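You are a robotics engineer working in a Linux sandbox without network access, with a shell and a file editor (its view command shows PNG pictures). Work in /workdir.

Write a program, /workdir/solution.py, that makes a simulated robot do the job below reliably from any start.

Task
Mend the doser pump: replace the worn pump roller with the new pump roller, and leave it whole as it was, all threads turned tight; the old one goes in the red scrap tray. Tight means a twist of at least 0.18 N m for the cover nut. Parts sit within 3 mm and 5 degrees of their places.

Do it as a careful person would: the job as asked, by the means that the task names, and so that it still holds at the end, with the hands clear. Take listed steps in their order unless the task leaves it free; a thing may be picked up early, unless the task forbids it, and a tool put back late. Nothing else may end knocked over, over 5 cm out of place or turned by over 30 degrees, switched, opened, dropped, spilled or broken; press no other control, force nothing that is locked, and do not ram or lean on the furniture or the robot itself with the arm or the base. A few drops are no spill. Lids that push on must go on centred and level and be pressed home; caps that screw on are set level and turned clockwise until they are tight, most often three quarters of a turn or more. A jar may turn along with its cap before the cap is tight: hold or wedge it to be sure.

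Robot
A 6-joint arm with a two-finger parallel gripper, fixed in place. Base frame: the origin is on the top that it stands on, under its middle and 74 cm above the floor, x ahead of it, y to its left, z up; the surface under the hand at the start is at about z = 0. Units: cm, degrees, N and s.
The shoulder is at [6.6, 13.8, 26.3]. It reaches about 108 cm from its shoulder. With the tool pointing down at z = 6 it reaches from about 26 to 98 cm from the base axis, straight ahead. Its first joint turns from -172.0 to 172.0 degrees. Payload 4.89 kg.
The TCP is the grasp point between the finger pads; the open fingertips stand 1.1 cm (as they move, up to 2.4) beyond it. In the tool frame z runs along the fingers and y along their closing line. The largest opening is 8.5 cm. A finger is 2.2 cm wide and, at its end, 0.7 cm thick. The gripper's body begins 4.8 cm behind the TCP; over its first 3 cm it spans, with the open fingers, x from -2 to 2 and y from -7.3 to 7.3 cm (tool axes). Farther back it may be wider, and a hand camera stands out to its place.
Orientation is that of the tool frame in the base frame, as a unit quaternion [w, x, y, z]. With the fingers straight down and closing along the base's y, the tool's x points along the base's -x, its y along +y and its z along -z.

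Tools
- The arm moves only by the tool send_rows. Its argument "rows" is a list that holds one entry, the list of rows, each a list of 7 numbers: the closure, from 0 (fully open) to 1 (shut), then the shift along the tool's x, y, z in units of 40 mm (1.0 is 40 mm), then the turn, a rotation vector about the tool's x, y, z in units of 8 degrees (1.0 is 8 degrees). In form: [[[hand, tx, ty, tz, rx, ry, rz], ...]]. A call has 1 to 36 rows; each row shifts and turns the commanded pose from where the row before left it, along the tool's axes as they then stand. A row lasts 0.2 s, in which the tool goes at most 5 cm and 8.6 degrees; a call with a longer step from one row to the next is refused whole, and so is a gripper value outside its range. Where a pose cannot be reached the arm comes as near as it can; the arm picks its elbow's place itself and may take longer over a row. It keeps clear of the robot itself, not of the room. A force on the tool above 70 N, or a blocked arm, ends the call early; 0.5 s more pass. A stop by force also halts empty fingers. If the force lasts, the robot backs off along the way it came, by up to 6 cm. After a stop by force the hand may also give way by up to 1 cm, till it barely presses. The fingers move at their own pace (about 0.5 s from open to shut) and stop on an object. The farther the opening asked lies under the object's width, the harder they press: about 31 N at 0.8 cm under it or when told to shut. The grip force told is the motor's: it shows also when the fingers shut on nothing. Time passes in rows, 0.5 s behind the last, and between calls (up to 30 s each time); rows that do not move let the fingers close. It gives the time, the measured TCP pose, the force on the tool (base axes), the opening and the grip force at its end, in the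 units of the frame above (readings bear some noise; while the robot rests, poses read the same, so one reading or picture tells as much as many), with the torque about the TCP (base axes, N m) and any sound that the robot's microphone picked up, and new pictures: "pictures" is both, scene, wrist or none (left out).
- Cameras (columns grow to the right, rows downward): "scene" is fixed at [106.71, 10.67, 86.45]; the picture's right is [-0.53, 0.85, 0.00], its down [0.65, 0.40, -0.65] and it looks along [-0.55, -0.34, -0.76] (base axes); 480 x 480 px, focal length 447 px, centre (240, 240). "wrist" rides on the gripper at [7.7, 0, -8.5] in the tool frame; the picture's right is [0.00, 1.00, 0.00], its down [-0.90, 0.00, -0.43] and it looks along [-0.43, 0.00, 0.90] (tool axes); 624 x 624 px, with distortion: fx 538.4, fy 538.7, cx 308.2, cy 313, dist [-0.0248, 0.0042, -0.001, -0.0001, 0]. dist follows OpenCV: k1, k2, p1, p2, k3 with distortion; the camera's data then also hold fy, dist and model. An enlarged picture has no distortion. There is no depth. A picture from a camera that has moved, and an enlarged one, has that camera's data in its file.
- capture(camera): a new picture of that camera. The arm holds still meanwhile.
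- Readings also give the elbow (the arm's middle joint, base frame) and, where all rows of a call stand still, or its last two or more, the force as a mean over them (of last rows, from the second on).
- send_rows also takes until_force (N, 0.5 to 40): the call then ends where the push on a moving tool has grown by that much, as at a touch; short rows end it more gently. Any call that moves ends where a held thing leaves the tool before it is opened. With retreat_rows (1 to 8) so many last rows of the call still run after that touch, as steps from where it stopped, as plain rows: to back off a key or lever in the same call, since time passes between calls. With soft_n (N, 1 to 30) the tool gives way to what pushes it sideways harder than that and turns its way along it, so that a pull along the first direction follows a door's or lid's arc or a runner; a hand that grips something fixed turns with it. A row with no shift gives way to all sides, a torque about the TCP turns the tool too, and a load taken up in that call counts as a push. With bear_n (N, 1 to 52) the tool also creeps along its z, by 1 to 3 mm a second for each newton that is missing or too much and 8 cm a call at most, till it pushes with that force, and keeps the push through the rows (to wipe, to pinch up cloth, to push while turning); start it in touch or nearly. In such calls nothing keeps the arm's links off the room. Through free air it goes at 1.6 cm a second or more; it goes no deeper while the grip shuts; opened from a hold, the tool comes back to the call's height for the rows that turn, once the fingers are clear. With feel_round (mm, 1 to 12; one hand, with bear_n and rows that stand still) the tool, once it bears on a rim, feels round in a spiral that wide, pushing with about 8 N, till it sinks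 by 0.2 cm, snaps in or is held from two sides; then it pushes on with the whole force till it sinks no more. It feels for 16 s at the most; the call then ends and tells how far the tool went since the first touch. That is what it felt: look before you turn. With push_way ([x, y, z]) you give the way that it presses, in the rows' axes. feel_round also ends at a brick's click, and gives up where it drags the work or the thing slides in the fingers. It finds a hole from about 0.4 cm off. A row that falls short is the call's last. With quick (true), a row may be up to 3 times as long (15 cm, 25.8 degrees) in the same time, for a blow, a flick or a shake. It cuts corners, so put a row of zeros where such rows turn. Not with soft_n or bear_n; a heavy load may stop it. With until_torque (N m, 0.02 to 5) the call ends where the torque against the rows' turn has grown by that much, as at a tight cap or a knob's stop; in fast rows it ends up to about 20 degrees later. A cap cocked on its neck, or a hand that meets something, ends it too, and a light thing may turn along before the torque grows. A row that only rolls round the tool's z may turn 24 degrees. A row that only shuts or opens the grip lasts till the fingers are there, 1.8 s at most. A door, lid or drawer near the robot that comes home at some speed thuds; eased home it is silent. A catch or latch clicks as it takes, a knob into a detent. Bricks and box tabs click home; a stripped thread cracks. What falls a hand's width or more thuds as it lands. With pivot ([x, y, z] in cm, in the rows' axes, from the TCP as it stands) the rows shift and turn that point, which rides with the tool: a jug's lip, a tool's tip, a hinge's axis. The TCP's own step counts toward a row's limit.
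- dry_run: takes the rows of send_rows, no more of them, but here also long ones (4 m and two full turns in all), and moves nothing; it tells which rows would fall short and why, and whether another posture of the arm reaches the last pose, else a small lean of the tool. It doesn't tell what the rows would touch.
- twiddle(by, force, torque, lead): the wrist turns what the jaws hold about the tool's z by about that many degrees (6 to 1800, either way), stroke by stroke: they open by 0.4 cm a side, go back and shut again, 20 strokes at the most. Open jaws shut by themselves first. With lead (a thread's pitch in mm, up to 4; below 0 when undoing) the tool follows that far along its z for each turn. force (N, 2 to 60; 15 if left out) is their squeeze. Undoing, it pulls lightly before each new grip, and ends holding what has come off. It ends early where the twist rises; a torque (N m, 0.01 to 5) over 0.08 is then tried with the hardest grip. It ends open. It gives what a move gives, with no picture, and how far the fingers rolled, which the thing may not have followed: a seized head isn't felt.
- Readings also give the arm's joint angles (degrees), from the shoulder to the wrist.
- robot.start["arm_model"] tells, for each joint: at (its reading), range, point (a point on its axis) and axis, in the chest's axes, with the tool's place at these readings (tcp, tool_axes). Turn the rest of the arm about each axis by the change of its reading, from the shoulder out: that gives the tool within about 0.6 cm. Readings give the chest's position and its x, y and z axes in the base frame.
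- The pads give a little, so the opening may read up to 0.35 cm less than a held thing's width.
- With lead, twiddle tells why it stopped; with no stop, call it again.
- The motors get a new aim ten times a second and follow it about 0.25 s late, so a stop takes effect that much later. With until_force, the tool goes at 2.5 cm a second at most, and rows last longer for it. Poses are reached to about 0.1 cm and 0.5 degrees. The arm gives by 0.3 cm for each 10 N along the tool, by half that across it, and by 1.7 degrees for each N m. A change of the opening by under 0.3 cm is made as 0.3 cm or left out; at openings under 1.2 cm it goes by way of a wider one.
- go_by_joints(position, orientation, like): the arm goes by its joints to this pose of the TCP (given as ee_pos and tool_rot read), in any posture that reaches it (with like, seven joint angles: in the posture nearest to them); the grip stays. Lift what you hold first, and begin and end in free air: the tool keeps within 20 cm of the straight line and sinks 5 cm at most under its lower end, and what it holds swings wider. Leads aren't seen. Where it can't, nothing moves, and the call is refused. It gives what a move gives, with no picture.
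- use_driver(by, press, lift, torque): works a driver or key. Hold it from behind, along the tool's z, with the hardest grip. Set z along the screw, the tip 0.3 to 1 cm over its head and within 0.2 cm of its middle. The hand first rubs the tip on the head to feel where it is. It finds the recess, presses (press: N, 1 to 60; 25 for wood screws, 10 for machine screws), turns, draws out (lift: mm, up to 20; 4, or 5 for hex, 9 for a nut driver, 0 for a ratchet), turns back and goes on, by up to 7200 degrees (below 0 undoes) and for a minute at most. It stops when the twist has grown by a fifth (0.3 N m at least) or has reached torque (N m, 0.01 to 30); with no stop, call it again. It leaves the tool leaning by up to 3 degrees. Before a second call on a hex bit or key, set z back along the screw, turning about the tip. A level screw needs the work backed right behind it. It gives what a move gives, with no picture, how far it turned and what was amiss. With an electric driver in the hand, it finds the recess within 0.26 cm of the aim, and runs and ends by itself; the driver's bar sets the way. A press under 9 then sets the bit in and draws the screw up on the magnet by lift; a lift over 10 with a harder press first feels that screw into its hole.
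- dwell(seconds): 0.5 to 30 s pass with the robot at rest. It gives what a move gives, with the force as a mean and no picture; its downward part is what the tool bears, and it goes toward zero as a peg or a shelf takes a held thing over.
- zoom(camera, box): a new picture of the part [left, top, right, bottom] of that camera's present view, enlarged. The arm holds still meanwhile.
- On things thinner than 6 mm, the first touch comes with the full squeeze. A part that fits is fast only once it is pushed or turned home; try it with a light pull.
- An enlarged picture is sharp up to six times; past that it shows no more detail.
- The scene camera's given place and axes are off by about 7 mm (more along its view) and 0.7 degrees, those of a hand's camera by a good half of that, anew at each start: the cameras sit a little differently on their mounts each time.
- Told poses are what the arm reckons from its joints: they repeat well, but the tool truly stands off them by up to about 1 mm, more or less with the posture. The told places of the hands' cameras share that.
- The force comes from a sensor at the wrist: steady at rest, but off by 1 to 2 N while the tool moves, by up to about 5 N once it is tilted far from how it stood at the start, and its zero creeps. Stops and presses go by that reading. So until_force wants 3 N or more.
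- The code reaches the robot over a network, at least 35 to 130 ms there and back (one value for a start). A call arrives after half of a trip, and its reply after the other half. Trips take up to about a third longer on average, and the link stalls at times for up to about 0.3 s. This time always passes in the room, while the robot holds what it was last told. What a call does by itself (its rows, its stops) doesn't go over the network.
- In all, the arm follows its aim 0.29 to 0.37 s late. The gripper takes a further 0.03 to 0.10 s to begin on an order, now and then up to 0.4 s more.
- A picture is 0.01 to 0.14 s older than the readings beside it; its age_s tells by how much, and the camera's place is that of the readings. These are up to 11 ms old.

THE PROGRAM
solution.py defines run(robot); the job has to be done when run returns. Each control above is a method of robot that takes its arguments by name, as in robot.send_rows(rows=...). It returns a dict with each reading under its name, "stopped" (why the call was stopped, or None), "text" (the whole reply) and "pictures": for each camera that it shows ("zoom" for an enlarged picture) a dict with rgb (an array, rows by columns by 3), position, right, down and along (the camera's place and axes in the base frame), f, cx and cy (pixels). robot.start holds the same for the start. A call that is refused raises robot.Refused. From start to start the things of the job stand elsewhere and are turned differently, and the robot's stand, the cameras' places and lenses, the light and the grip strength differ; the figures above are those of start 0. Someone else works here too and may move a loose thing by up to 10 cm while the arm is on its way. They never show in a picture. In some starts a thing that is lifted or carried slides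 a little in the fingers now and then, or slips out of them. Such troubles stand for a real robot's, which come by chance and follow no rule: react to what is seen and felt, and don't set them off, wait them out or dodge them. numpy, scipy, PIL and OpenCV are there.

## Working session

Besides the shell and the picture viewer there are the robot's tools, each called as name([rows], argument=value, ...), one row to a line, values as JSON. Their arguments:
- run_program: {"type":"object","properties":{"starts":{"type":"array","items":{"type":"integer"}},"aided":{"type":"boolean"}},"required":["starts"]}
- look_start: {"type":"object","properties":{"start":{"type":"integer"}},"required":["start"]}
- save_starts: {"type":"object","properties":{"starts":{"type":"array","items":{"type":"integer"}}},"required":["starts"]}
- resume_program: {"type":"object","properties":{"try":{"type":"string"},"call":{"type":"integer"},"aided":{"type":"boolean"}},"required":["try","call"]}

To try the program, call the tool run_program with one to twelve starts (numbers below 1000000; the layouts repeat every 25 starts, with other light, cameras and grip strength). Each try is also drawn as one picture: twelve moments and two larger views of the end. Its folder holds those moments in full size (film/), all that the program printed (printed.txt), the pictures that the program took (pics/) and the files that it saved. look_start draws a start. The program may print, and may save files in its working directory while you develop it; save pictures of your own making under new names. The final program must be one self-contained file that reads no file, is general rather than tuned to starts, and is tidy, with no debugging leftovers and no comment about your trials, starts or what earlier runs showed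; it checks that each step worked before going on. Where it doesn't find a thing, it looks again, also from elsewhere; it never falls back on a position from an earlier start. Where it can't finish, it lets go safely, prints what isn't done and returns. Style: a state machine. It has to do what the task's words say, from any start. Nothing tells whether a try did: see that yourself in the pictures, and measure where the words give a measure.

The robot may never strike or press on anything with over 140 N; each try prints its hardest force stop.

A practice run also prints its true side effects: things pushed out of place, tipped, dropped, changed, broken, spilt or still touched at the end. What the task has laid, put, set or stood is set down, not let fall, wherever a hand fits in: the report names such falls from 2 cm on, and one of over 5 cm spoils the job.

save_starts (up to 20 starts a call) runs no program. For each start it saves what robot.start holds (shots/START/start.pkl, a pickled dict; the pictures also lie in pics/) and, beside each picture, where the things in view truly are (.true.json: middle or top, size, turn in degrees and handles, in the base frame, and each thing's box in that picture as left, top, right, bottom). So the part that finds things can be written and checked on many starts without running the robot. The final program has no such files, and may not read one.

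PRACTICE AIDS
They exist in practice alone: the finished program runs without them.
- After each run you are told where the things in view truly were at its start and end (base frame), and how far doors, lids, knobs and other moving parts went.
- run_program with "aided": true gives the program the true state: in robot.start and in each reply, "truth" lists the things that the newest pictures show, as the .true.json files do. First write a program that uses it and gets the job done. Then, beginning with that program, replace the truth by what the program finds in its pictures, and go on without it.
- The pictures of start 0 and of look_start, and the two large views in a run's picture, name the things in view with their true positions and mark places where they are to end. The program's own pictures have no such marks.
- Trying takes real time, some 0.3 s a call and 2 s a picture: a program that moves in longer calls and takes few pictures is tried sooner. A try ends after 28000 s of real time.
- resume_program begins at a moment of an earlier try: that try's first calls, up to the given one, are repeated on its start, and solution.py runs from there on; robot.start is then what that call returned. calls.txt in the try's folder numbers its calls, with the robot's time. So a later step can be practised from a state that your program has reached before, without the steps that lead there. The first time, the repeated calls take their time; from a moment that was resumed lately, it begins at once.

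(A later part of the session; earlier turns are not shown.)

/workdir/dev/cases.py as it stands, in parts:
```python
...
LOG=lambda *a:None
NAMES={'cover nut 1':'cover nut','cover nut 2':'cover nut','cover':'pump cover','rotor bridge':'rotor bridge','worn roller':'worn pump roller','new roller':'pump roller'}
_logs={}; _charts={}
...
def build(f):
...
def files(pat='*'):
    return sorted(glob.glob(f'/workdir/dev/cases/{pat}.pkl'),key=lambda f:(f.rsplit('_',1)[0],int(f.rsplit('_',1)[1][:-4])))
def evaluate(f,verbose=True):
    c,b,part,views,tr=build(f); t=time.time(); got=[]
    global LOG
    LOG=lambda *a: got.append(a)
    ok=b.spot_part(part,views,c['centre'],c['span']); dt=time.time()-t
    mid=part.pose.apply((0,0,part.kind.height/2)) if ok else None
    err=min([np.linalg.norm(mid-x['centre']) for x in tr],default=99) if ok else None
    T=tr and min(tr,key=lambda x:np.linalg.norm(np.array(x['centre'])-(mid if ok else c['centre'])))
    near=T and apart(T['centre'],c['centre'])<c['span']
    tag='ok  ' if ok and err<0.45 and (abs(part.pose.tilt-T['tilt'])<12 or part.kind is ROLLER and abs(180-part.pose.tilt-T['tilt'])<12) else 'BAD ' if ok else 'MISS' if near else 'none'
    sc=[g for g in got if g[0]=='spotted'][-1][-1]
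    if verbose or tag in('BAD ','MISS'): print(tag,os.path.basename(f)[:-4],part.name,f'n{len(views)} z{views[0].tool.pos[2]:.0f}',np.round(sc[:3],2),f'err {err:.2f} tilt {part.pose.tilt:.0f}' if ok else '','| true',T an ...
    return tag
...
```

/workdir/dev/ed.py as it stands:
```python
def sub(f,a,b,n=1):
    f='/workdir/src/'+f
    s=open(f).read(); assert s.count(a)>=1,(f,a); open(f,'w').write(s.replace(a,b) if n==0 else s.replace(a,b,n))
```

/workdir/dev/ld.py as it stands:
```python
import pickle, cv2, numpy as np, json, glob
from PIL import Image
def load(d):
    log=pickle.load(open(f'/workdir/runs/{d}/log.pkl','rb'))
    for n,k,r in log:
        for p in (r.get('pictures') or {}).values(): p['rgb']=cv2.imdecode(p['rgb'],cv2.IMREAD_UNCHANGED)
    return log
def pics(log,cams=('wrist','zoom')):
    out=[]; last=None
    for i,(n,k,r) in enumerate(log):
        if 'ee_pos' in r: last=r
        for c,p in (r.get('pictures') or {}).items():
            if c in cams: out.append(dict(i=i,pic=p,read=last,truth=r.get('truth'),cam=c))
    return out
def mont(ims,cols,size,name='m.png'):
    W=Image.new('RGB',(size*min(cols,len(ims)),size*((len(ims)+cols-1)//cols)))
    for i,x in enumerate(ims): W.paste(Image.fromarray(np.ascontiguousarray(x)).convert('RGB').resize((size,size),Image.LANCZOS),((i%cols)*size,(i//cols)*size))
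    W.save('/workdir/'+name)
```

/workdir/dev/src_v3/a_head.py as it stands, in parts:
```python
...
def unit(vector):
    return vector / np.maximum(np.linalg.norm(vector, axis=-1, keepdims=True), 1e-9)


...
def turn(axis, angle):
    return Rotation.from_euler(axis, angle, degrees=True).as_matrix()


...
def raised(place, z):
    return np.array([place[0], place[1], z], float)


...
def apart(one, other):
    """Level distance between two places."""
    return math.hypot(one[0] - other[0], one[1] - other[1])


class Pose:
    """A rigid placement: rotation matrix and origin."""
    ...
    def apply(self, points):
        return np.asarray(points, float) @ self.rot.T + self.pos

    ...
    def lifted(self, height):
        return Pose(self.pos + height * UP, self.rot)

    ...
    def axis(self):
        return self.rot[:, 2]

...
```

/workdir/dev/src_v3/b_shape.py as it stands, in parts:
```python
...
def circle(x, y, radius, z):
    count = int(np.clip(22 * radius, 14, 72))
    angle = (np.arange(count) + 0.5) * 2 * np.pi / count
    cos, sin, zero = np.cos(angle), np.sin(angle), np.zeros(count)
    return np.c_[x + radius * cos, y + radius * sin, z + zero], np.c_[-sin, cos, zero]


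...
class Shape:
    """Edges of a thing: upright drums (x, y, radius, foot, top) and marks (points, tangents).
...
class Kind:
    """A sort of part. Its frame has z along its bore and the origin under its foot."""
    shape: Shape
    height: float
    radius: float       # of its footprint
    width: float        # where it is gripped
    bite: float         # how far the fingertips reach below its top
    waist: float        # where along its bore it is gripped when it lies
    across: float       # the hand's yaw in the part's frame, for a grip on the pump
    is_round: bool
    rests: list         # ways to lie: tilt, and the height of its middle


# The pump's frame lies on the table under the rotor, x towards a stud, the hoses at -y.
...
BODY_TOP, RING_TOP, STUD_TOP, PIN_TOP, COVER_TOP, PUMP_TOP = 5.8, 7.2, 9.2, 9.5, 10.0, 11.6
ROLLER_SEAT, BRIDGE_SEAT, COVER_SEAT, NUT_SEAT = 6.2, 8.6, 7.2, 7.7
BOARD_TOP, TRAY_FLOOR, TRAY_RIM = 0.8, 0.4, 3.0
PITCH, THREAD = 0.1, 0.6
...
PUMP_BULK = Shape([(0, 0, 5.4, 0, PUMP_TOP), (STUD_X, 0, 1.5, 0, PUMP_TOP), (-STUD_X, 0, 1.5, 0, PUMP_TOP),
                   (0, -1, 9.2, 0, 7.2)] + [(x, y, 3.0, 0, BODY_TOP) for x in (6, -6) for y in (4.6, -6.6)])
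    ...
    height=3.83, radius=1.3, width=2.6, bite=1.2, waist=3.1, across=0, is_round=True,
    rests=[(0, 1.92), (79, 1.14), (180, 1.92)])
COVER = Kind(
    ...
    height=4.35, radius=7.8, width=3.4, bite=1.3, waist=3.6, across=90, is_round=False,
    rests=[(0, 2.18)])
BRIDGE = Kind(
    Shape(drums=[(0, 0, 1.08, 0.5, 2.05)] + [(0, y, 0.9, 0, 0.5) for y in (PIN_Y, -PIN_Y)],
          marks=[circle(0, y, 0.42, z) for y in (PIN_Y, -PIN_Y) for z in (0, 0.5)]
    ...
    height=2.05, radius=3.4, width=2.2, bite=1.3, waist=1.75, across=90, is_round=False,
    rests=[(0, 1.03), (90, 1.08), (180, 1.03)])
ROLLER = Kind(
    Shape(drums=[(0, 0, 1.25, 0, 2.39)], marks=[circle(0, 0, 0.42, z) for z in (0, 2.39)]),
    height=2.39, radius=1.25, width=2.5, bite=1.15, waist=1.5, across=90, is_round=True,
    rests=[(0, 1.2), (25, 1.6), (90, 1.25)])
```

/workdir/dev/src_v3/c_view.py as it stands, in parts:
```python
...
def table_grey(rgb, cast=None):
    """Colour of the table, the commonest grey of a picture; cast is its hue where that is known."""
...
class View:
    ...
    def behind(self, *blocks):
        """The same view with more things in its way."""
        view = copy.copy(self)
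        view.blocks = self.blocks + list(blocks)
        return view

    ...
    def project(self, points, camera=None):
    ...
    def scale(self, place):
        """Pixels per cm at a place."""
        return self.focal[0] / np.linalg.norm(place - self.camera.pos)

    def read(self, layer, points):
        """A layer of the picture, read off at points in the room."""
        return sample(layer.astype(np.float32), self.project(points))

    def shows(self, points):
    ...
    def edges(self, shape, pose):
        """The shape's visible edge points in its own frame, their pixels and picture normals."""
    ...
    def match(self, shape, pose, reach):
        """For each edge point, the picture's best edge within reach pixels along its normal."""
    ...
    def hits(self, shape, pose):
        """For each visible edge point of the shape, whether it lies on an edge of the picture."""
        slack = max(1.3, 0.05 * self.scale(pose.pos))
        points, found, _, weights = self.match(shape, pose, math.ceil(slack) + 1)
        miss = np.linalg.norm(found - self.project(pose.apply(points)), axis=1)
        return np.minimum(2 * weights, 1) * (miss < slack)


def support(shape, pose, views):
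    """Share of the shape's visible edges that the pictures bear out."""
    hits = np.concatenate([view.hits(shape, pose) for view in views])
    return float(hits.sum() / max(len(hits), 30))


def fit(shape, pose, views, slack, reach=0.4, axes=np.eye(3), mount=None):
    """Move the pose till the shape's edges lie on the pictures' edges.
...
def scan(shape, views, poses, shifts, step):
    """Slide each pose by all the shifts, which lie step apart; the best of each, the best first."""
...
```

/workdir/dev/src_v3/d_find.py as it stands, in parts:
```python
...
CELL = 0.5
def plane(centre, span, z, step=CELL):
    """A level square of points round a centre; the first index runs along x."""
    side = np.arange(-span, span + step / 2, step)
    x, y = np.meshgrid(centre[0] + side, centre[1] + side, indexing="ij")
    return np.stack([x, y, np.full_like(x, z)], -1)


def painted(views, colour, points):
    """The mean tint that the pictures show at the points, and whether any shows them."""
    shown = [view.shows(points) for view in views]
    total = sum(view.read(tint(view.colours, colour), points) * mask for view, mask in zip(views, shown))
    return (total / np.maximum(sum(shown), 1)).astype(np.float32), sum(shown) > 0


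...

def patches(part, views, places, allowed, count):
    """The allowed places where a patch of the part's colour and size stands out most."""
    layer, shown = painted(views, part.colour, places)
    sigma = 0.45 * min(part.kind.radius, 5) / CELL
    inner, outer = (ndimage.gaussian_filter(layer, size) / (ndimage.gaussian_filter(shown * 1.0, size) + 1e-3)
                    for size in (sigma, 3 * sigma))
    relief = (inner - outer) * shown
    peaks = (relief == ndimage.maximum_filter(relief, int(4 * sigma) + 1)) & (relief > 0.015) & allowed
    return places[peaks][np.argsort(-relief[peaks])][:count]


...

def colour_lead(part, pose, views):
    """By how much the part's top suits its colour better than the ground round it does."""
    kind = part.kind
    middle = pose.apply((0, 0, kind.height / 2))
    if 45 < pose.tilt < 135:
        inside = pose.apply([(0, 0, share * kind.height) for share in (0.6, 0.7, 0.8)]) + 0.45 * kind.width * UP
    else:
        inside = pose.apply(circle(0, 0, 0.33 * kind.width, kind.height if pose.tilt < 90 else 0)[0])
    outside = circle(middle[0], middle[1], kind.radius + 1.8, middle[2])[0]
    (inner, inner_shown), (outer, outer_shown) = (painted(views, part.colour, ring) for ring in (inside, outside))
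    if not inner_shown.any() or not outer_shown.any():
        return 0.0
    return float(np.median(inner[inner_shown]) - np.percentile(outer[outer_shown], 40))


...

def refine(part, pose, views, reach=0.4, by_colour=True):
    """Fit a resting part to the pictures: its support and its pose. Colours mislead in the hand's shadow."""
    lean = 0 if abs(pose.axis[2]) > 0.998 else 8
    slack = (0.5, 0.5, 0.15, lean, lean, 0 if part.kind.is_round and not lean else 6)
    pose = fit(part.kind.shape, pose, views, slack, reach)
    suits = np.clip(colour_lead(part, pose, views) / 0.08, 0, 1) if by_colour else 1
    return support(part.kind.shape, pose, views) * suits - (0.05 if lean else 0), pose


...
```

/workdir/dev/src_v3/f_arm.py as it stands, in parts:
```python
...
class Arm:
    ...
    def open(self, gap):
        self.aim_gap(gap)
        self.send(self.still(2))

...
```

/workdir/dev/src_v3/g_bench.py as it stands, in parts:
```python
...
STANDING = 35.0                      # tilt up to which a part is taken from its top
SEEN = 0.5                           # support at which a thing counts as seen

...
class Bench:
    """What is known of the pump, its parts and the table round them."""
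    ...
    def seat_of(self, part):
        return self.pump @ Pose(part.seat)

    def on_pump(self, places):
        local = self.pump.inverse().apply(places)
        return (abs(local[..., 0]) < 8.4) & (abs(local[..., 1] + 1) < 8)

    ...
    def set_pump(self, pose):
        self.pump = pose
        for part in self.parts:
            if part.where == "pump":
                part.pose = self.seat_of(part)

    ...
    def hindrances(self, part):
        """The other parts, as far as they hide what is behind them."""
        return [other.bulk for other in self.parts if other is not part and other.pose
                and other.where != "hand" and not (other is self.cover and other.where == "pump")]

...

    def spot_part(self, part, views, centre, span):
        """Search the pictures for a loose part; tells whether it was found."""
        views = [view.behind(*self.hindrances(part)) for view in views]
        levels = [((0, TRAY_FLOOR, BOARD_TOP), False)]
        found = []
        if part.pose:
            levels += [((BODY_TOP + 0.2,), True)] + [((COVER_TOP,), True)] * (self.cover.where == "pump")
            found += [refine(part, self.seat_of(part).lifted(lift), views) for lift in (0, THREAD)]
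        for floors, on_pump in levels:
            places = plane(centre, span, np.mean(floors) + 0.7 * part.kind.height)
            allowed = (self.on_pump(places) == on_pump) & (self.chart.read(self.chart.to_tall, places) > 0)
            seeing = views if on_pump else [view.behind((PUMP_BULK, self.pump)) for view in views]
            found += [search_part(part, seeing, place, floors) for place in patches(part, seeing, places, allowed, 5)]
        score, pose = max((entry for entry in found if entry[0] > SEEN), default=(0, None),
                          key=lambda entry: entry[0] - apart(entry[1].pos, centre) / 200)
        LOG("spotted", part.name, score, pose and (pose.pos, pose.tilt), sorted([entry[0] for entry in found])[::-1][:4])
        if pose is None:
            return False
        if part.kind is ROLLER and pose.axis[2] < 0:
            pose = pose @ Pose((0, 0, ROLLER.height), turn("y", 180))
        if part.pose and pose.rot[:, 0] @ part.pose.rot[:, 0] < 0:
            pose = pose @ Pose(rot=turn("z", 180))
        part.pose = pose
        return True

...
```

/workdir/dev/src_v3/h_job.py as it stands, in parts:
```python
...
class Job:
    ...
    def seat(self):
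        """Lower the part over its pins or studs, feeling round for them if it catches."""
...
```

View /workdir/m.png

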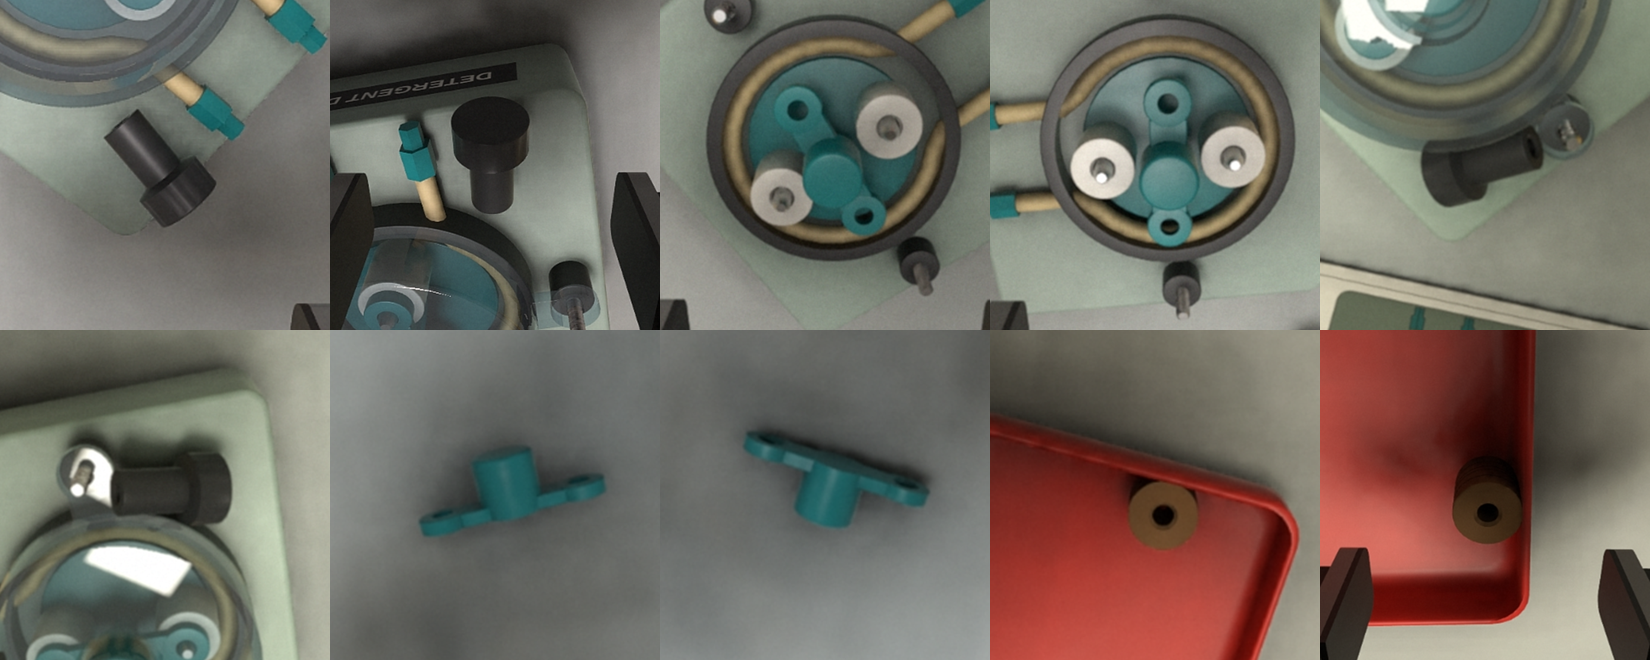

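```bash
cd /workdir; cat > /tmp/a.py <<'E'
__name__='x'; exec(open('/workdir/dev/cases.py').read())
def drawhits(v,shape,pose,T,r,k=6):
    im=cv2.resize(v.rgb.astype(np.uint8),None,fx=k,fy=k,interpolation=cv2.INTER_CUBIC)
    _,px,_=v.edges(shape,pose); h=v.hits(shape,pose)
    for u,g in zip(px,h): cv2.circle(im,tuple(np.round(((u+0.5)*k-0.5)*16).astype(int)),32,(255,int(255*g),int(255-255*g)),-1,cv2.LINE_AA,4)
    c=(v.project(np.array(T,float))*k).astype(int); h=int(r*k*v.scale(np.array(T,float)))
    return np.pad(im,((2*h,2*h),(2*h,2*h),(0,0)))[c[1]+h:c[1]+3*h,c[0]+h:c[0]+3*h]
ims=[]
for f,T,tilt in (('9_206',(83.9,-12.7,1.08),90),('9_216',(83.9,-12.7,1.08),90),('4_300',(55,-14.3,9.45),0),('6_375',(47.5,1.1,7.7),112)):
    c,b,part,views,tr=build(f'/workdir/dev/cases/016_start{f}.pkl'); T=np.array(T); print(tr)
    vs=[v.behind(*b.hindrances(part)) for v in views]
    ps=scan(part.kind.shape,vs,[Pose(T,turn('z',y)@turn('y',tilt))@Pose((0,0,-part.kind.height/2)) for y in range(0,360,5)],plane((0,0),0.5,0,0.125).reshape(-1,3),0.125)[:6]
    best=max((refine(part,p,vs,by_colour=False) for p in ps),key=lambda e:e[0])
    print(f,'at truth',best[0],best[1].apply((0,0,part.kind.height/2)),best[1].tilt,'lead',colour_lead(part,best[1],vs),[round(support(part.kind.shape,best[1],[v]),2) for v in vs])
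    ims+=[drawhits(v,part.kind.shape,best[1],T,4) for v in vs if v.shows(T[None])[0]][:2]
mont(ims,4,400)
E
python /tmp/a.py
```

```text
[{'name': 'rotor bridge', 'centre': [83.9, -12.7, 1.1], 'size': [2.2, 6.8, 2.1], 'yaw': 160.0, 'tilt': 90, 'foot_top_z': [-0.3, 2.5]}]
9_206 at truth 0.6119663850768849 [ 83.76  -12.759   1.181] 89.18051541903728 lead 1.0 [0.67, 0.66]
[{'name': 'rotor bridge', 'centre': [83.9, -12.7, 1.1], 'size': [2.2, 6.8, 2.1], 'yaw': 160.0, 'tilt': 90, 'foot_top_z': [-0.3, 2.5]}]
9_216 at truth 0.6257115939281864 [ 83.767 -12.778   1.146] 90.7293957507888 lead 1.0 [0.54, 0.61, 0.82, 0.72, 0.72]
[{'name': 'rotor bridge', 'centre': [55.0, -14.3, 9.5], 'size': [2.2, 6.8, 2.1], 'yaw': -16.0, 'tilt': 0, 'foot_top_z': [8.4, 10.5]}]
4_300 at truth 0.6438289594320484 [ 55.062 -14.392   9.453] 8.537736462515939e-07 lead 0.8288849592208862 [0.64, 0.65]
[{'name': 'cover nut', 'centre': [47.5, 1.1, 7.7], 'size': [2.6, 2.6, 3.8], 'yaw': -67.0, 'tilt': 112, 'foot_top_z': [5.3, 10.1]}]
6_375 at truth 0.6237928636985319 [47.537  1.098  7.696] 112.14075285074982 lead 0.8034626841545105 [0.7, 0.65]
```

View /workdir/m.png

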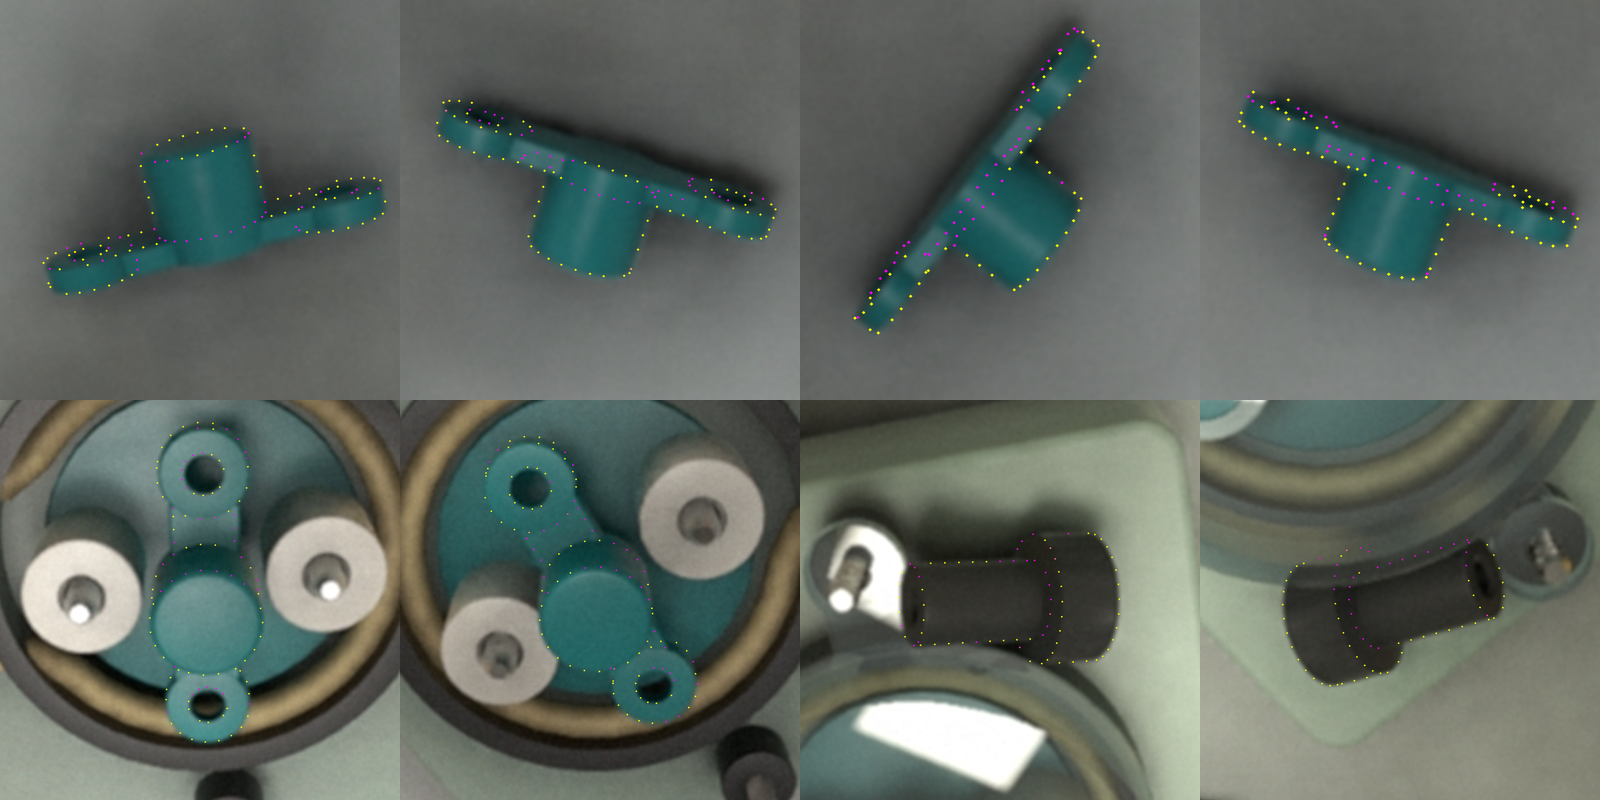

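```bash
cd /workdir; cat > dev/mkcases.py <<'E'
# survey cases for the new roller, straight from the traces
exec(open('/workdir/dev/v.py').read())
import re,os
for d in sorted(glob.glob('/workdir/runs/'+sys.argv[1])):
    run=os.path.basename(d); L=[l for l in open(d+'/trace.txt') if re.match(r' *\d+ survey ',l)]
    if not L or not os.path.exists(d+'/log.pkl'): continue
    v=[float(x) for x in re.findall(r'-?\d+\.?\d*',L[-1])]; call=int(v[0]); pump=Pose(v[2:5],turn('z',v[5])); mount=np.r_[v[6:9],np.radians(v[9:12])]
    log=load(run); idx=[p['i'] for p in pics(log,('wrist',)) if 0<p['i']<=call][-10:-4]
    cast=np.median([unit(table_grey(log[i][2]['pictures']['wrist']['rgb'].astype(np.float32))) for i in idx],axis=0)
    b=Bench(); b.set_pump(pump); P=lambda p: None if p is None else (p.pos,p.rot)
    pickle.dump(dict(run=run,call=call,part='new roller',views=idx,survey=idx,centre=pump.pos,span=55,mount=mount,cast=cast,pump=P(pump),tray=None,parts={p.name:(p.where,P(p.pose),p.seat) for p in b.parts}),open(f'/workdir/dev/cases/{run}_{call}.pkl','wb'))
E
python dev/mkcases.py '01[235]_*'; ls dev/cases | wc -l
cat > /tmp/a.py <<'E'
__name__='x'; exec(open('/workdir/dev/cases.py').read())
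def relief_of(part,views,places):
    layer, shown = painted(views, part.colour, places)
    sigma = 0.45 * min(part.kind.radius, 5) / CELL
    inner, outer = (ndimage.gaussian_filter(layer, size) / (ndimage.gaussian_filter(shown * 1.0, size) + 1e-3) for size in (sigma, 3 * sigma))
    return (inner - outer) * shown, shown
for f in files('*'):
    c=pickle.load(open(f,'rb'))
    if c['part']!='new roller': continue
    c,b,part,views,tr=build(f)
    if not tr: print(f,'unseen'); continue
    T=np.array(tr[0]['centre']); vs=[v.behind(*b.hindrances(part)).behind((PUMP_BULK,b.pump)) for v in views]
    places=plane(c['centre'],c['span'],0.4+0.7*2.39); tall=b.chart.read(b.chart.to_tall,places); off=~b.on_pump(places)
    mean,_=relief_of(part,vs,places); each=[relief_of(part,[v],places) for v in vs]
    n=sum(s for _,s in each); R=np.array([np.where(s,r,np.nan) for r,s in each]); 
    least=np.where(n>0,np.nanmin(np.where(n>0,R,0),0),0)*(n>1)
    root=sum(np.sqrt(np.maximum(r,0)) for r,s in each)/(n+1.5)
    out=[]
    for rel in (mean,mean*n/(n+2),least,root):
        for m in (0,-5,-99):
            pk=(rel==ndimage.maximum_filter(rel,5))&(rel>0.01)&off&(tall>m); P=places[pk][np.argsort(-rel[pk])]
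            d=[apart(p,T)<1.5 for p in P]; out.append(d.index(True) if any(d) else -1)
    print(os.path.basename(f)[:-4].ljust(16),f"{b.chart.read(b.chart.to_tall,T):5.1f}",n[np.unravel_index(np.linalg.norm(places[...,:2]-T[:2],axis=-1).argmin(),n.shape)],out)
E
python /tmp/a.py 2>&1 | grep -v Warn
```

```text
93
012_start1_22     18.9 4 [1, 11, 22, 0, 4, 5, 0, 4, 4, 0, 2, 2]
012_start2_22     15.9 2 [1, 11, 25, 2, 11, 19, 0, 5, 5, 0, 8, 12]
012_start3_22      8.8 5 [2, 7, 28, 0, 2, 2, 0, 5, 8, 0, 2, 2]
012_start5_22     10.6 5 [2, 14, 31, 0, 4, 6, 2, 8, 15, 0, 0, 0]
012_start7_22      7.6 5 [0, 7, 8, 0, 2, 2, 0, 4, 4, 0, 0, 0]
012_start8_22      0.5 5 [0, 0, 0, 0, 0, 0, -1, 0, 0, 0, 0, 0]
013_start0_22     21.4 3 [0, 3, 5, 0, 1, 1, 0, 0, 0, 0, 0, 0]
013_start10_22    11.4 2 [1, 14, 27, 0, 9, 13, 0, 1, 1, 0, 4, 8]
013_start11_22    15.6 4 [1, 4, 16, 0, 0, 0, 0, 0, 0, 0, 0, 0]
013_start2_22     16.0 2 [1, 11, 24, 2, 11, 21, 1, 6, 6, 0, 8, 13]
013_start26_54    18.5 3 [3, 17, 42, 0, 7, 12, 0, 6, 10, 0, 6, 7]
013_start28_22     8.8 3 [4, 17, 41, 0, 11, 18, 6, 15, 23, 0, 10, 16]
013_start30_22     9.6 5 [0, 5, 12, 0, 1, 1, 0, 3, 4, 0, 0, 0]
013_start32_22     7.5 5 [0, 11, 21, 0, 3, 3, 0, 4, 7, 0, 2, 2]
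013_start4_22     14.0 4 [0, 7, 19, 0, 3, 3, 0, 5, 5, 0, 1, 1]
013_start6_22      9.6 5 [2, 10, 23, 0, 2, 2, 0, 8, 11, 0, 2, 2]
013_start9_22     10.3 5 [0, 9, 22, 0, 1, 2, 0, 4, 6, 0, 1, 1]
015_start10_22    11.9 2 [1, 15, 27, 0, 9, 13, 0, 2, 2, 0, 3, 6]
015_start11_22    15.6 4 [2, 7, 20, 0, 1, 1, 0, 1, 1, 0, 1, 1]
015_start27_22    16.0 2 [0, 8, 18, 0, 5, 9, 0, 4, 4, 0, 6, 8]
015_start29_22    14.5 4 [2, 15, 31, 0, 3, 5, 0, 2, 4, 0, 1, 1]
015_start31_22     9.2 5 [10, 24, 66, 0, 10, 17, 12, 23, 42, 0, 7, 10]
015_start33_22     7.4 5 [0, 0, 0, 0, 0, 0, 0, 0, 0, 0, 0, 0]
015_start34_22    10.0 5 [0, 10, 26, 0, 1, 3, 0, 5, 6, 0, 0, 0]
015_start35_42    11.3 2 [0, 1, 14, 0, 0, 1, 0, 0, 2, -1, -1, -1]
015_start36_22    15.2 4 [1, 3, 13, 0, 1, 1, 0, 0, 0, 0, 1, 1]
015_start53_22     8.8 5 [1, 12, 47, 0, 5, 7, 0, 9, 23, 0, 3, 3]
015_start6_22      9.6 5 [2, 8, 22, 0, 2, 2, 0, 9, 12, 0, 2, 2]
015_start9_22     10.1 5 [0, 8, 23, 0, 1, 2, 0, 4, 6, 0, 1, 1]
016_start0_22     20.9 3 [0, 3, 5, 0, 1, 1, 0, 0, 0, 0, 0, 0]
016_start1_22     18.8 4 [1, 13, 27, 0, 4, 6, 0, 4, 5, 0, 2, 2]
016_start10_22    11.5 2 [1, 15, 25, 0, 9, 13, 0, 2, 2, 0, 3, 6]
016_start11_22    15.6 4 [2, 6, 17, 0, 0, 0, 0, 0, 0, 0, 0, 0]
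016_start11_220   14.2 5 [0, 1, 4, 0, 0, 0, 0, 2, 3, 0, 0, 0]
016_start2_22     16.0 2 [0, 10, 23, 1, 10, 18, 0, 3, 3, 0, 7, 11]
016_start3_22      8.8 5 [1, 6, 24, 0, 2, 2, 0, 5, 8, 0, 2, 2]
016_start4_22     14.0 4 [0, 6, 17, 0, 3, 3, 0, 5, 5, 0, 1, 1]
016_start5_22     10.6 5 [1, 13, 31, 0, 4, 5, 1, 6, 14, 0, 0, 0]
016_start6_22      9.6 5 [2, 8, 21, 0, 2, 2, 0, 8, 11, 0, 2, 2]
016_start8_22     -1.8 5 [-1, 0, 0, -1, 0, 0, -1, 0, 0, -1, 0, 0]
016_start8_32     -1.8 4 [-1, 0, 0, -1, 0, 0, -1, 0, 0, -1, 0, 0]
016_start8_42     -1.8 2 [-1, 0, 0, -1, 0, 0, -1, 0, 0, -1, 0, 0]
016_start8_52     -1.8 5 [-1, 0, 1, -1, 0, 0, -1, 0, 0, -1, 0, 0]
016_start8_62     -1.8 1 [-1, 0, 0, -1, 0, 0, -1, -1, -1, -1, 2, 3]
016_start9_22     10.4 5 [0, 8, 22, 0, 1, 2, 0, 4, 6, 0, 1, 1]
```

```bash
cd /workdir; cat > /tmp/e.py <<'E'
exec(open('/workdir/dev/ed.py').read())
s=open('/workdir/src/d_find.py').read()
a=s.index('def patches('); b=s.index('def colour_lead(')
s=s[:a]+'''def patches(part, views, places, weights, count):
    """The places where a patch of the part's colour and size stands out most in all pictures alike."""
    sigma = 0.45 * min(part.kind.radius, 5) / CELL
    total, seeing = 0.0, 0
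    for view in views:
        layer, shown = painted([view], part.colour, places)
        inner, outer = (ndimage.gaussian_filter(layer, size) / (ndimage.gaussian_filter(shown * 1.0, size) + 1e-3)
                        for size in (sigma, 3 * sigma))
        total, seeing = total + np.maximum(inner - outer, 0) ** 0.7 * shown, seeing + shown
    relief = total / (seeing + 2)
    peaks = (relief == ndimage.maximum_filter(relief, int(4 * sigma) + 1)) & (relief * weights > 0.02)
    return places[peaks][np.argsort(-(relief * weights)[peaks])][:count]


def resting_poses(kind, middle, tilt):
    """The ways in which a part may lie at this tilt with its middle at a place."""
    level, step = tilt % 180 == 0, 20 if kind.is_round else 10
    yaws = [0] if level and kind.is_round else range(0, 180 if level else 360, step)
    return [Pose(middle, turn("z", yaw) @ turn("y", tilt)) @ Pose((0, 0, -kind.height / 2)) for yaw in yaws]


'''+s[b:]
a=s.index('def refine(')
s=s[:a]+'''def refine(part, pose, views, reach=0.4, by_colour=True, propped=False):
    """Fit a resting part to the pictures: its support and its pose. Colours mislead in the hand's shadow."""
    lean = 8 if propped or abs(pose.axis[2]) < 0.998 else 0
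    slack = (0.5, 0.5, 0.5 if propped else 0.15, lean, lean, 0 if part.kind.is_round and not lean else 6)
    pose = fit(part.kind.shape, pose, views, slack, reach)
    suits = np.clip(colour_lead(part, pose, views) / 0.08, 0, 1) if by_colour else 1
    return support(part.kind.shape, pose, views) * suits - (0.05 if lean else 0), pose


def search_part(part, views, place, floors, propped):
    """Fits of the part near a place, lying on one of the floors or else propped on something above them."""
    kind, views = part.kind, [view for view in views if view.shows(place[None])[0]]
    if propped:
        span, step = min(0.9 + kind.radius / 2, 2.7), 0.3
        rests = [(tilt, np.arange(floors[0] + 1.1, floors[-1] + 2.6, 0.9)) for tilt in kind.leans]
    else:
        span, step = 1.5, 0.25
        rests = [(tilt, np.add(floors, height)) for tilt, height in kind.rests]
    found = []
    for tilt, heights in rests if views else []:
        shifts = np.vstack([plane((0, 0), span, z, step).reshape(-1, 3) for z in heights])
        for pose in scan(kind.shape, views, resting_poses(kind, raised(place, 0), tilt), shifts, step)[:3]:
            found.append(refine(part, pose, views, propped=propped))
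            if propped and found[-1][0] > 0.3:
                found.append(refine(part, found[-1][1], views, propped=propped))
    return found

'''
open('/workdir/src/d_find.py','w').write(s)
sub('b_shape.py','''    rests: list         # ways to lie: tilt, and the height of its middle
''','''    rests: list         # ways to lie: tilt, and the height of its middle
    leans: range        # tilts to try when it is propped on something
''')
sub('b_shape.py','rests=[(0, 1.92), (79, 1.14), (180, 1.92)])','rests=[(0, 1.92), (79, 1.14), (180, 1.92)], leans=range(0, 181, 20))')
sub('b_shape.py','rests=[(0, 2.18)])','rests=[(0, 2.18)], leans=range(0, 31, 15))')
sub('b_shape.py','rests=[(0, 1.03), (90, 1.08), (180, 1.03)])','rests=[(0, 1.03), (90, 1.08), (180, 1.03)], leans=range(0, 181, 30))')
sub('b_shape.py','rests=[(0, 1.2), (25, 1.6), (90, 1.25)])','rests=[(0, 1.2), (25, 1.6), (90, 1.25)], leans=range(0, 91, 18))')
sub('b_shape.py','Shape(drums=[(0, 0, 1.08, 0.5, 2.05)]','Shape(drums=[(0, 0, 1.08, 0, 2.05)]')
s=open('/workdir/src/g_bench.py').read()
a=s.index('    def spot_part('); b=s.index('        if part.kind is ROLLER and pose.axis[2] < 0:')
s=s[:a]+'''    def candidates(self, part, views, centre, span, propped):
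        """Fits of a loose part at the likeliest places on the table and, unless it is the new one, on the pump."""
        levels = [((0, BOARD_TOP), False)]
        if part.pose:
            levels += [((BODY_TOP + 0.2, COVER_TOP if self.cover.where == "pump" else BRIDGE_SEAT), True)]
        for floors, on_pump in levels:
            places = plane(centre, span, floors[0] + 0.4 + 0.6 * part.kind.height)
            weights = np.interp(self.chart.read(self.chart.to_tall, places), (-6, -5, 0, 3), (0, 0.5, 0.6, 1))
            seeing = views if on_pump else [view.behind((PUMP_BULK, self.pump)) for view in views]
            count = (3 if on_pump else 2) if propped else 5 if part.pose else 8
            for place in patches(part, seeing, places, weights * (self.on_pump(places) == on_pump), count):
                yield from search_part(part, seeing, place, floors, propped)
        if part.pose:
            yield from (refine(part, self.seat_of(part).lifted(lift), views) for lift in (0, THREAD))
            yield from search_part(part, views, self.seat_of(part).pos, part.seat[2:], propped)

    def spot_part(self, part, views, centre, span):
        """Search the pictures for a loose part, lying flat or else propped up; tells whether it was found."""
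        views = [view.behind(*self.hindrances(part)) for view in views]
        found = list(self.candidates(part, views, centre, span, propped=False))
        if not any(score > SURE for score, _ in found):
            found += self.candidates(part, views, centre, span, propped=True)
        score, pose = max((entry for entry in found if entry[0] > SEEN), default=(0, None),
                          key=lambda entry: entry[0] - apart(entry[1].pos, centre) / 200)
        LOG("spotted", part.name, score, pose and (pose.pos, pose.tilt), sorted([entry[0] for entry in found])[::-1][:4])
        self.found = found  # DEV
        if pose is None:
            return False
'''+s[b:]
s=s.replace('''SEEN = 0.5                           # support at which a thing counts as seen''','''SEEN, SURE = 0.5, 0.62               # support at which a thing counts as seen, and as seen beyond doubt''')
open('/workdir/src/g_bench.py','w').write(s)
sub('../dev/cases.py',"    sc=[g for g in got if g[0]=='spotted'][-1][-1]\n","""    good=lambda p: any(np.linalg.norm(p.apply((0,0,part.kind.height/2))-x['centre'])<0.45 and (abs(p.tilt-x['tilt'])<12 or part.kind is ROLLER and abs(180-p.tilt-x['tilt'])<12) for x in tr)
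    far=lambda p: all(np.linalg.norm(p.apply((0,0,part.kind.height/2))-x['centre'])>1.5 for x in tr)
    sc=[max([s for s,p in b.found if good(p)],default=0),max([s for s,p in b.found if not good(p) and not far(p)],default=0),max([s for s,p in b.found if far(p)],default=0)]
""")
E
python /tmp/e.py; export OMP_NUM_THREADS=1 OPENBLAS_NUM_THREADS=1; (python dev/cases.py '016*' v 0 > /tmp/c0.txt 2>&1 & python dev/cases.py '016*' v 1 > /tmp/c1.txt 2>&1; wait); cat /tmp/c0.txt /tmp/c1.txt | sed 's/016_start//'
```

```text
Still running in the background as job /tmp/bash_jobs.1000/e90a1c3a4700 (pid 5091).
```

```bash
ls /tmp/bash_jobs.1000/e90a1c3a4700; ps aux | grep cases.py | head -4; cat /tmp/c0.txt /tmp/c1.txt | sed 's/016_start//'
```

```text
pid
rc
stderr
stdout
waiter
agent     5419  0.0  0.0   4324  2696 ?        S    14:18   0:00 grep cases.py
ok   0_22 new roller n6 z45 [1.   0.64 0.39] err 0.23 tilt 0 | true ([78.2, -17.8, 2.0], 0) 15s
ok   0_155 cover n5 z30 [0.72 0.4  0.08] err 0.21 tilt 0 | true ([53.9, -19.3, 9.4], 0) 5s
ok   0_197 rotor bridge n2 z21 [0.79 0.44 0.23] err 0.21 tilt 0 | true ([46.9, -1.2, 1.1], 0) 3s
ok   0_213 rotor bridge n5 z30 [0.77 0.48 0.35] err 0.24 tilt 0 | true ([45.9, -1.2, 1.1], 0) 10s
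ok   0_418 cover nut 2 n5 z30 [0.82 0.27 0.47] err 0.21 tilt 80 | true ([57.6, -11.6, 6.9], 79) 16s
ok   10_22 new roller n6 z45 [0.96 0.64 0.47] err 0.19 tilt 0 | true ([71.4, -30.8, 2.0], 0) 16s
ok   10_172 rotor bridge n5 z30 [0.81 0.5  0.42] err 0.16 tilt 0 | true ([72.8, 0.1, 1.1], 0) 13s
ok   10_216 worn roller n5 z30 [0.91 0.73 0.47] err 0.20 tilt 0 | true ([35.3, -21.6, 1.6], 0) 15s
BAD  10_241 worn roller n5 z30 [0.   0.   0.63] err 40.67 tilt 71 | true ([15.5, 2.6, 1.2], 90) 27s
MISS 10_245 worn roller n2 z21 [0.   0.   0.33]  | true ([15.5, 2.6, 1.2], 90) 8s
ok   10_255 worn roller n5 z30 [0.76 0.5  0.48] err 0.10 tilt 88 | true ([15.5, 2.6, 1.2], 90) 10s
MISS 10_259 worn roller n2 z21 [0.   0.   0.45]  | true ([15.5, 2.6, 1.2], 90) 8s
ok   10_269 worn roller n5 z30 [0.79 0.54 0.52] err 0.13 tilt 88 | true ([15.5, 2.6, 1.2], 90) 11s
MISS 10_273 worn roller n2 z21 [0.   0.   0.36]  | true ([15.5, 2.6, 1.2], 90) 9s
ok   2_22 new roller n6 z45 [0.9  0.65 0.4 ] err 0.24 tilt 0 | true ([60.4, -3.3, 1.2], 0) 16s
ok   2_197 worn roller n5 z30 [0.97 0.81 0.47] err 0.19 tilt 0 | true ([30.3, -21.0, 1.6], 0) 15s
ok   2_269 rotor bridge n5 z30 [0.74 0.43 0.26] err 0.17 tilt 0 | true ([55.5, -32.5, 9.7], 0) 12s
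ok   2_332 cover nut 1 n5 z30 [0.84 0.32 0.34] err 0.15 tilt 80 | true ([60.6, -25.1, 6.9], 79) 19s
ok   2_381 cover nut 1 n5 z30 [0.85 0.32 0.63] err 0.11 tilt 0 | true ([51.3, -11.9, 1.9], 0) 15s
ok   4_22 new roller n6 z45 [0.95 0.72 0.42] err 0.11 tilt 0 | true ([66.3, -27.9, 1.2], 0) 14s
ok   4_242 rotor bridge n5 z30 [0.72 0.44 0.09] err 0.09 tilt 0 | true ([55.0, -14.2, 9.7], 0) 11s
ok   4_266 rotor bridge n5 z30 [0.62 0.35 0.28] err 0.12 tilt 0 | true ([55.0, -14.3, 9.5], 0) 15s
ok   4_276 rotor bridge n5 z45 [0.64 0.42 0.  ] err 0.13 tilt 0 | true ([55.0, -14.3, 9.5], 0) 11s
ok   4_286 rotor bridge n5 z45 [0.67 0.6  0.57] err 0.44 tilt 5 | true ([55.0, -14.3, 9.5], 0) 69s
ok   4_296 rotor bridge n5 z45 [0.65 0.37 0.32] err 0.08 tilt 0 | true ([55.0, -14.3, 9.5], 0) 8s
ok   4_300 rotor bridge n2 z21 [0.57 0.34 0.42] err 0.10 tilt 0 | true ([55.0, -14.3, 9.5], 0) 30s
ok   4_310 rotor bridge n5 z30 [0.61 0.37 0.55] err 0.10 tilt 0 | true ([55.0, -14.3, 9.5], 0) 73s
ok   4_314 rotor bridge n2 z21 [0.58 0.4  0.39] err 0.09 tilt 0 | true ([55.0, -14.3, 9.5], 0) 32s
ok   6_22 new roller n6 z45 [0.97 0.76 0.46] err 0.09 tilt 0 | true ([35.3, 13.3, 2.0], 0) 19s
ok   6_244 rotor bridge n5 z30 [0.74 0.44 0.25] err 0.14 tilt 0 | true ([45.5, -4.9, 9.7], 0) 16s
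ok   6_371 cover nut 2 n5 z30 [0.72 0.39 0.65] err 0.05 tilt 112 | true ([47.5, 1.1, 7.7], 112) 93s
ok   6_375 cover nut 2 n2 z21 [0.63 0.33 0.49] err 0.04 tilt 112 | true ([47.5, 1.1, 7.7], 112) 36s
ok   6_385 cover nut 2 n5 z30 [0.69 0.41 0.48] err 0.04 tilt 111 | true ([47.5, 1.1, 7.7], 112) 82s
ok   6_395 cover nut 2 n5 z45 [0.71 0.54 0.78] err 0.10 tilt 111 | true ([47.5, 1.1, 7.7], 112) 100s
BAD  6_405 cover nut 2 n5 z45 [0.67 0.62 0.81] err 13.06 tilt 20 | true ([47.5, 1.1, 7.7], 112) 98s
ok   6_415 cover nut 2 n5 z45 [0.69 0.48 0.54] err 0.02 tilt 114 | true ([47.5, 1.1, 7.7], 112) 98s
BAD  6_425 cover nut 2 n5 z45 [0.   0.3  0.78] err 12.81 tilt 20 | true ([47.5, 1.1, 7.7], 112) 73s
ok   9_22 new roller n6 z45 [0.91 0.72 0.43] err 0.12 tilt 0 | true ([48.7, -1.8, 1.2], 0) 17s
none 9_172 rotor bridge n5 z30 [0.   0.   0.29]  | true ([83.9, -12.7, 1.1], 90) 67s
BAD  9_182 rotor bridge n5 z45 [0.64 0.59 0.63] err 2.74 tilt 114 | true ([83.9, -12.7, 1.1], 90) 78s
ok   9_192 rotor bridge n5 z45 [0.72 0.4  0.36] err 0.19 tilt 90 | true ([83.9, -12.7, 1.1], 90) 10s
BAD  9_202 rotor bridge n5 z45 [0.   0.87 0.51] err 1.12 tilt 91 | true ([83.9, -12.7, 1.1], 90) 11s
ok   9_206 rotor bridge n2 z21 [0.66 0.31 0.  ] err 0.17 tilt 89 | true ([83.9, -12.7, 1.1], 90) 2s
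ok   9_216 rotor bridge n5 z30 [0.7  0.35 0.  ] err 0.18 tilt 90 | true ([83.9, -12.7, 1.1], 90) 5s
BAD  9_226 rotor bridge n5 z45 [0.41 0.62 0.61] err 2.60 tilt 116 | true ([83.9, -12.7, 1.1], 90) 79s
ok   9_236 rotor bridge n5 z45 [0.73 0.36 0.36] err 0.21 tilt 90 | true ([83.9, -12.7, 1.1], 90) 9s
Counter({'ok  ': 36, 'BAD ': 6, 'MISS': 3, 'none': 1})
ok   1_22 new roller n6 z45 [0.89 0.71 0.34] err 0.15 tilt 0 | true ([52.7, -6.7, 1.2], 0) 16s
ok   1_193 worn roller n5 z30 [0.97 0.41 0.63] err 0.20 tilt 0 | true ([28.1, -23.7, 1.6], 0) 14s
ok   1_263 rotor bridge n5 z30 [0.72 0.32 0.28] err 0.14 tilt 90 | true ([55.3, -7.9, 1.1], 90) 14s
ok   1_287 rotor bridge n5 z30 [0.76 0.48 0.34] err 0.16 tilt 90 | true ([40.3, -19.6, 1.1], 90) 11s
ok   1_363 cover nut 1 n2 z21 [0.85 0.36 0.06] err 0.16 tilt 180 | true ([76.4, -5.9, 1.9], 180) 4s
ok   11_22 new roller n6 z45 [0.91 0.62 0.38] err 0.12 tilt 0 | true ([33.5, 3.7, 1.2], 0) 17s
ok   11_220 new roller n5 z30 [0.86 0.36 0.39] err 0.13 tilt 0 | true ([37.2, 1.8, 1.2], 0) 34s
ok   3_22 new roller n6 z45 [1.   0.66 0.39] err 0.17 tilt 0 | true ([25.1, 22.7, 2.0], 0) 19s
ok   3_197 worn roller n5 z30 [0.79 0.59 0.51] err 0.17 tilt 89 | true ([53.2, -25.6, 1.6], 90) 15s
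ok   3_220 worn roller n5 z30 [0.71 0.57 0.55] err 0.19 tilt 90 | true ([51.0, -25.9, 1.6], 90) 15s
ok   5_22 new roller n6 z45 [0.84 0.73 0.4 ] err 0.22 tilt 0 | true ([55.1, -28.3, 1.2], 0) 17s
ok   5_174 rotor bridge n5 z30 [0.72 0.48 0.3 ] err 0.21 tilt 0 | true ([74.2, 0.3, 1.1], 0) 12s
ok   5_267 rotor bridge n5 z30 [0.7  0.42 0.2 ] err 0.13 tilt 0 | true ([58.0, -14.0, 9.7], 0) 17s
ok   8_22 new roller n6 z45 [0.66 0.48 0.39] err 0.12 tilt 87 | true ([43.2, 6.9, 1.2], 90) 18s
ok   8_32 new roller n5 z45 [0.66 0.55 0.41] err 0.13 tilt 88 | true ([43.2, 6.9, 1.2], 90) 16s
BAD  8_42 new roller n5 z45 [0.   0.76 0.34] err 1.01 tilt 89 | true ([43.2, 6.9, 1.2], 90) 14s
ok   8_52 new roller n5 z45 [0.78 0.44 0.44] err 0.14 tilt 86 | true ([43.2, 6.9, 1.2], 90) 23s
BAD  8_62 new roller n5 z45 [0.54 0.53 0.62] err 1.62 tilt 23 | true ([43.2, 6.9, 1.2], 90) 24s
Counter({'ok  ': 16, 'BAD ': 2})
```

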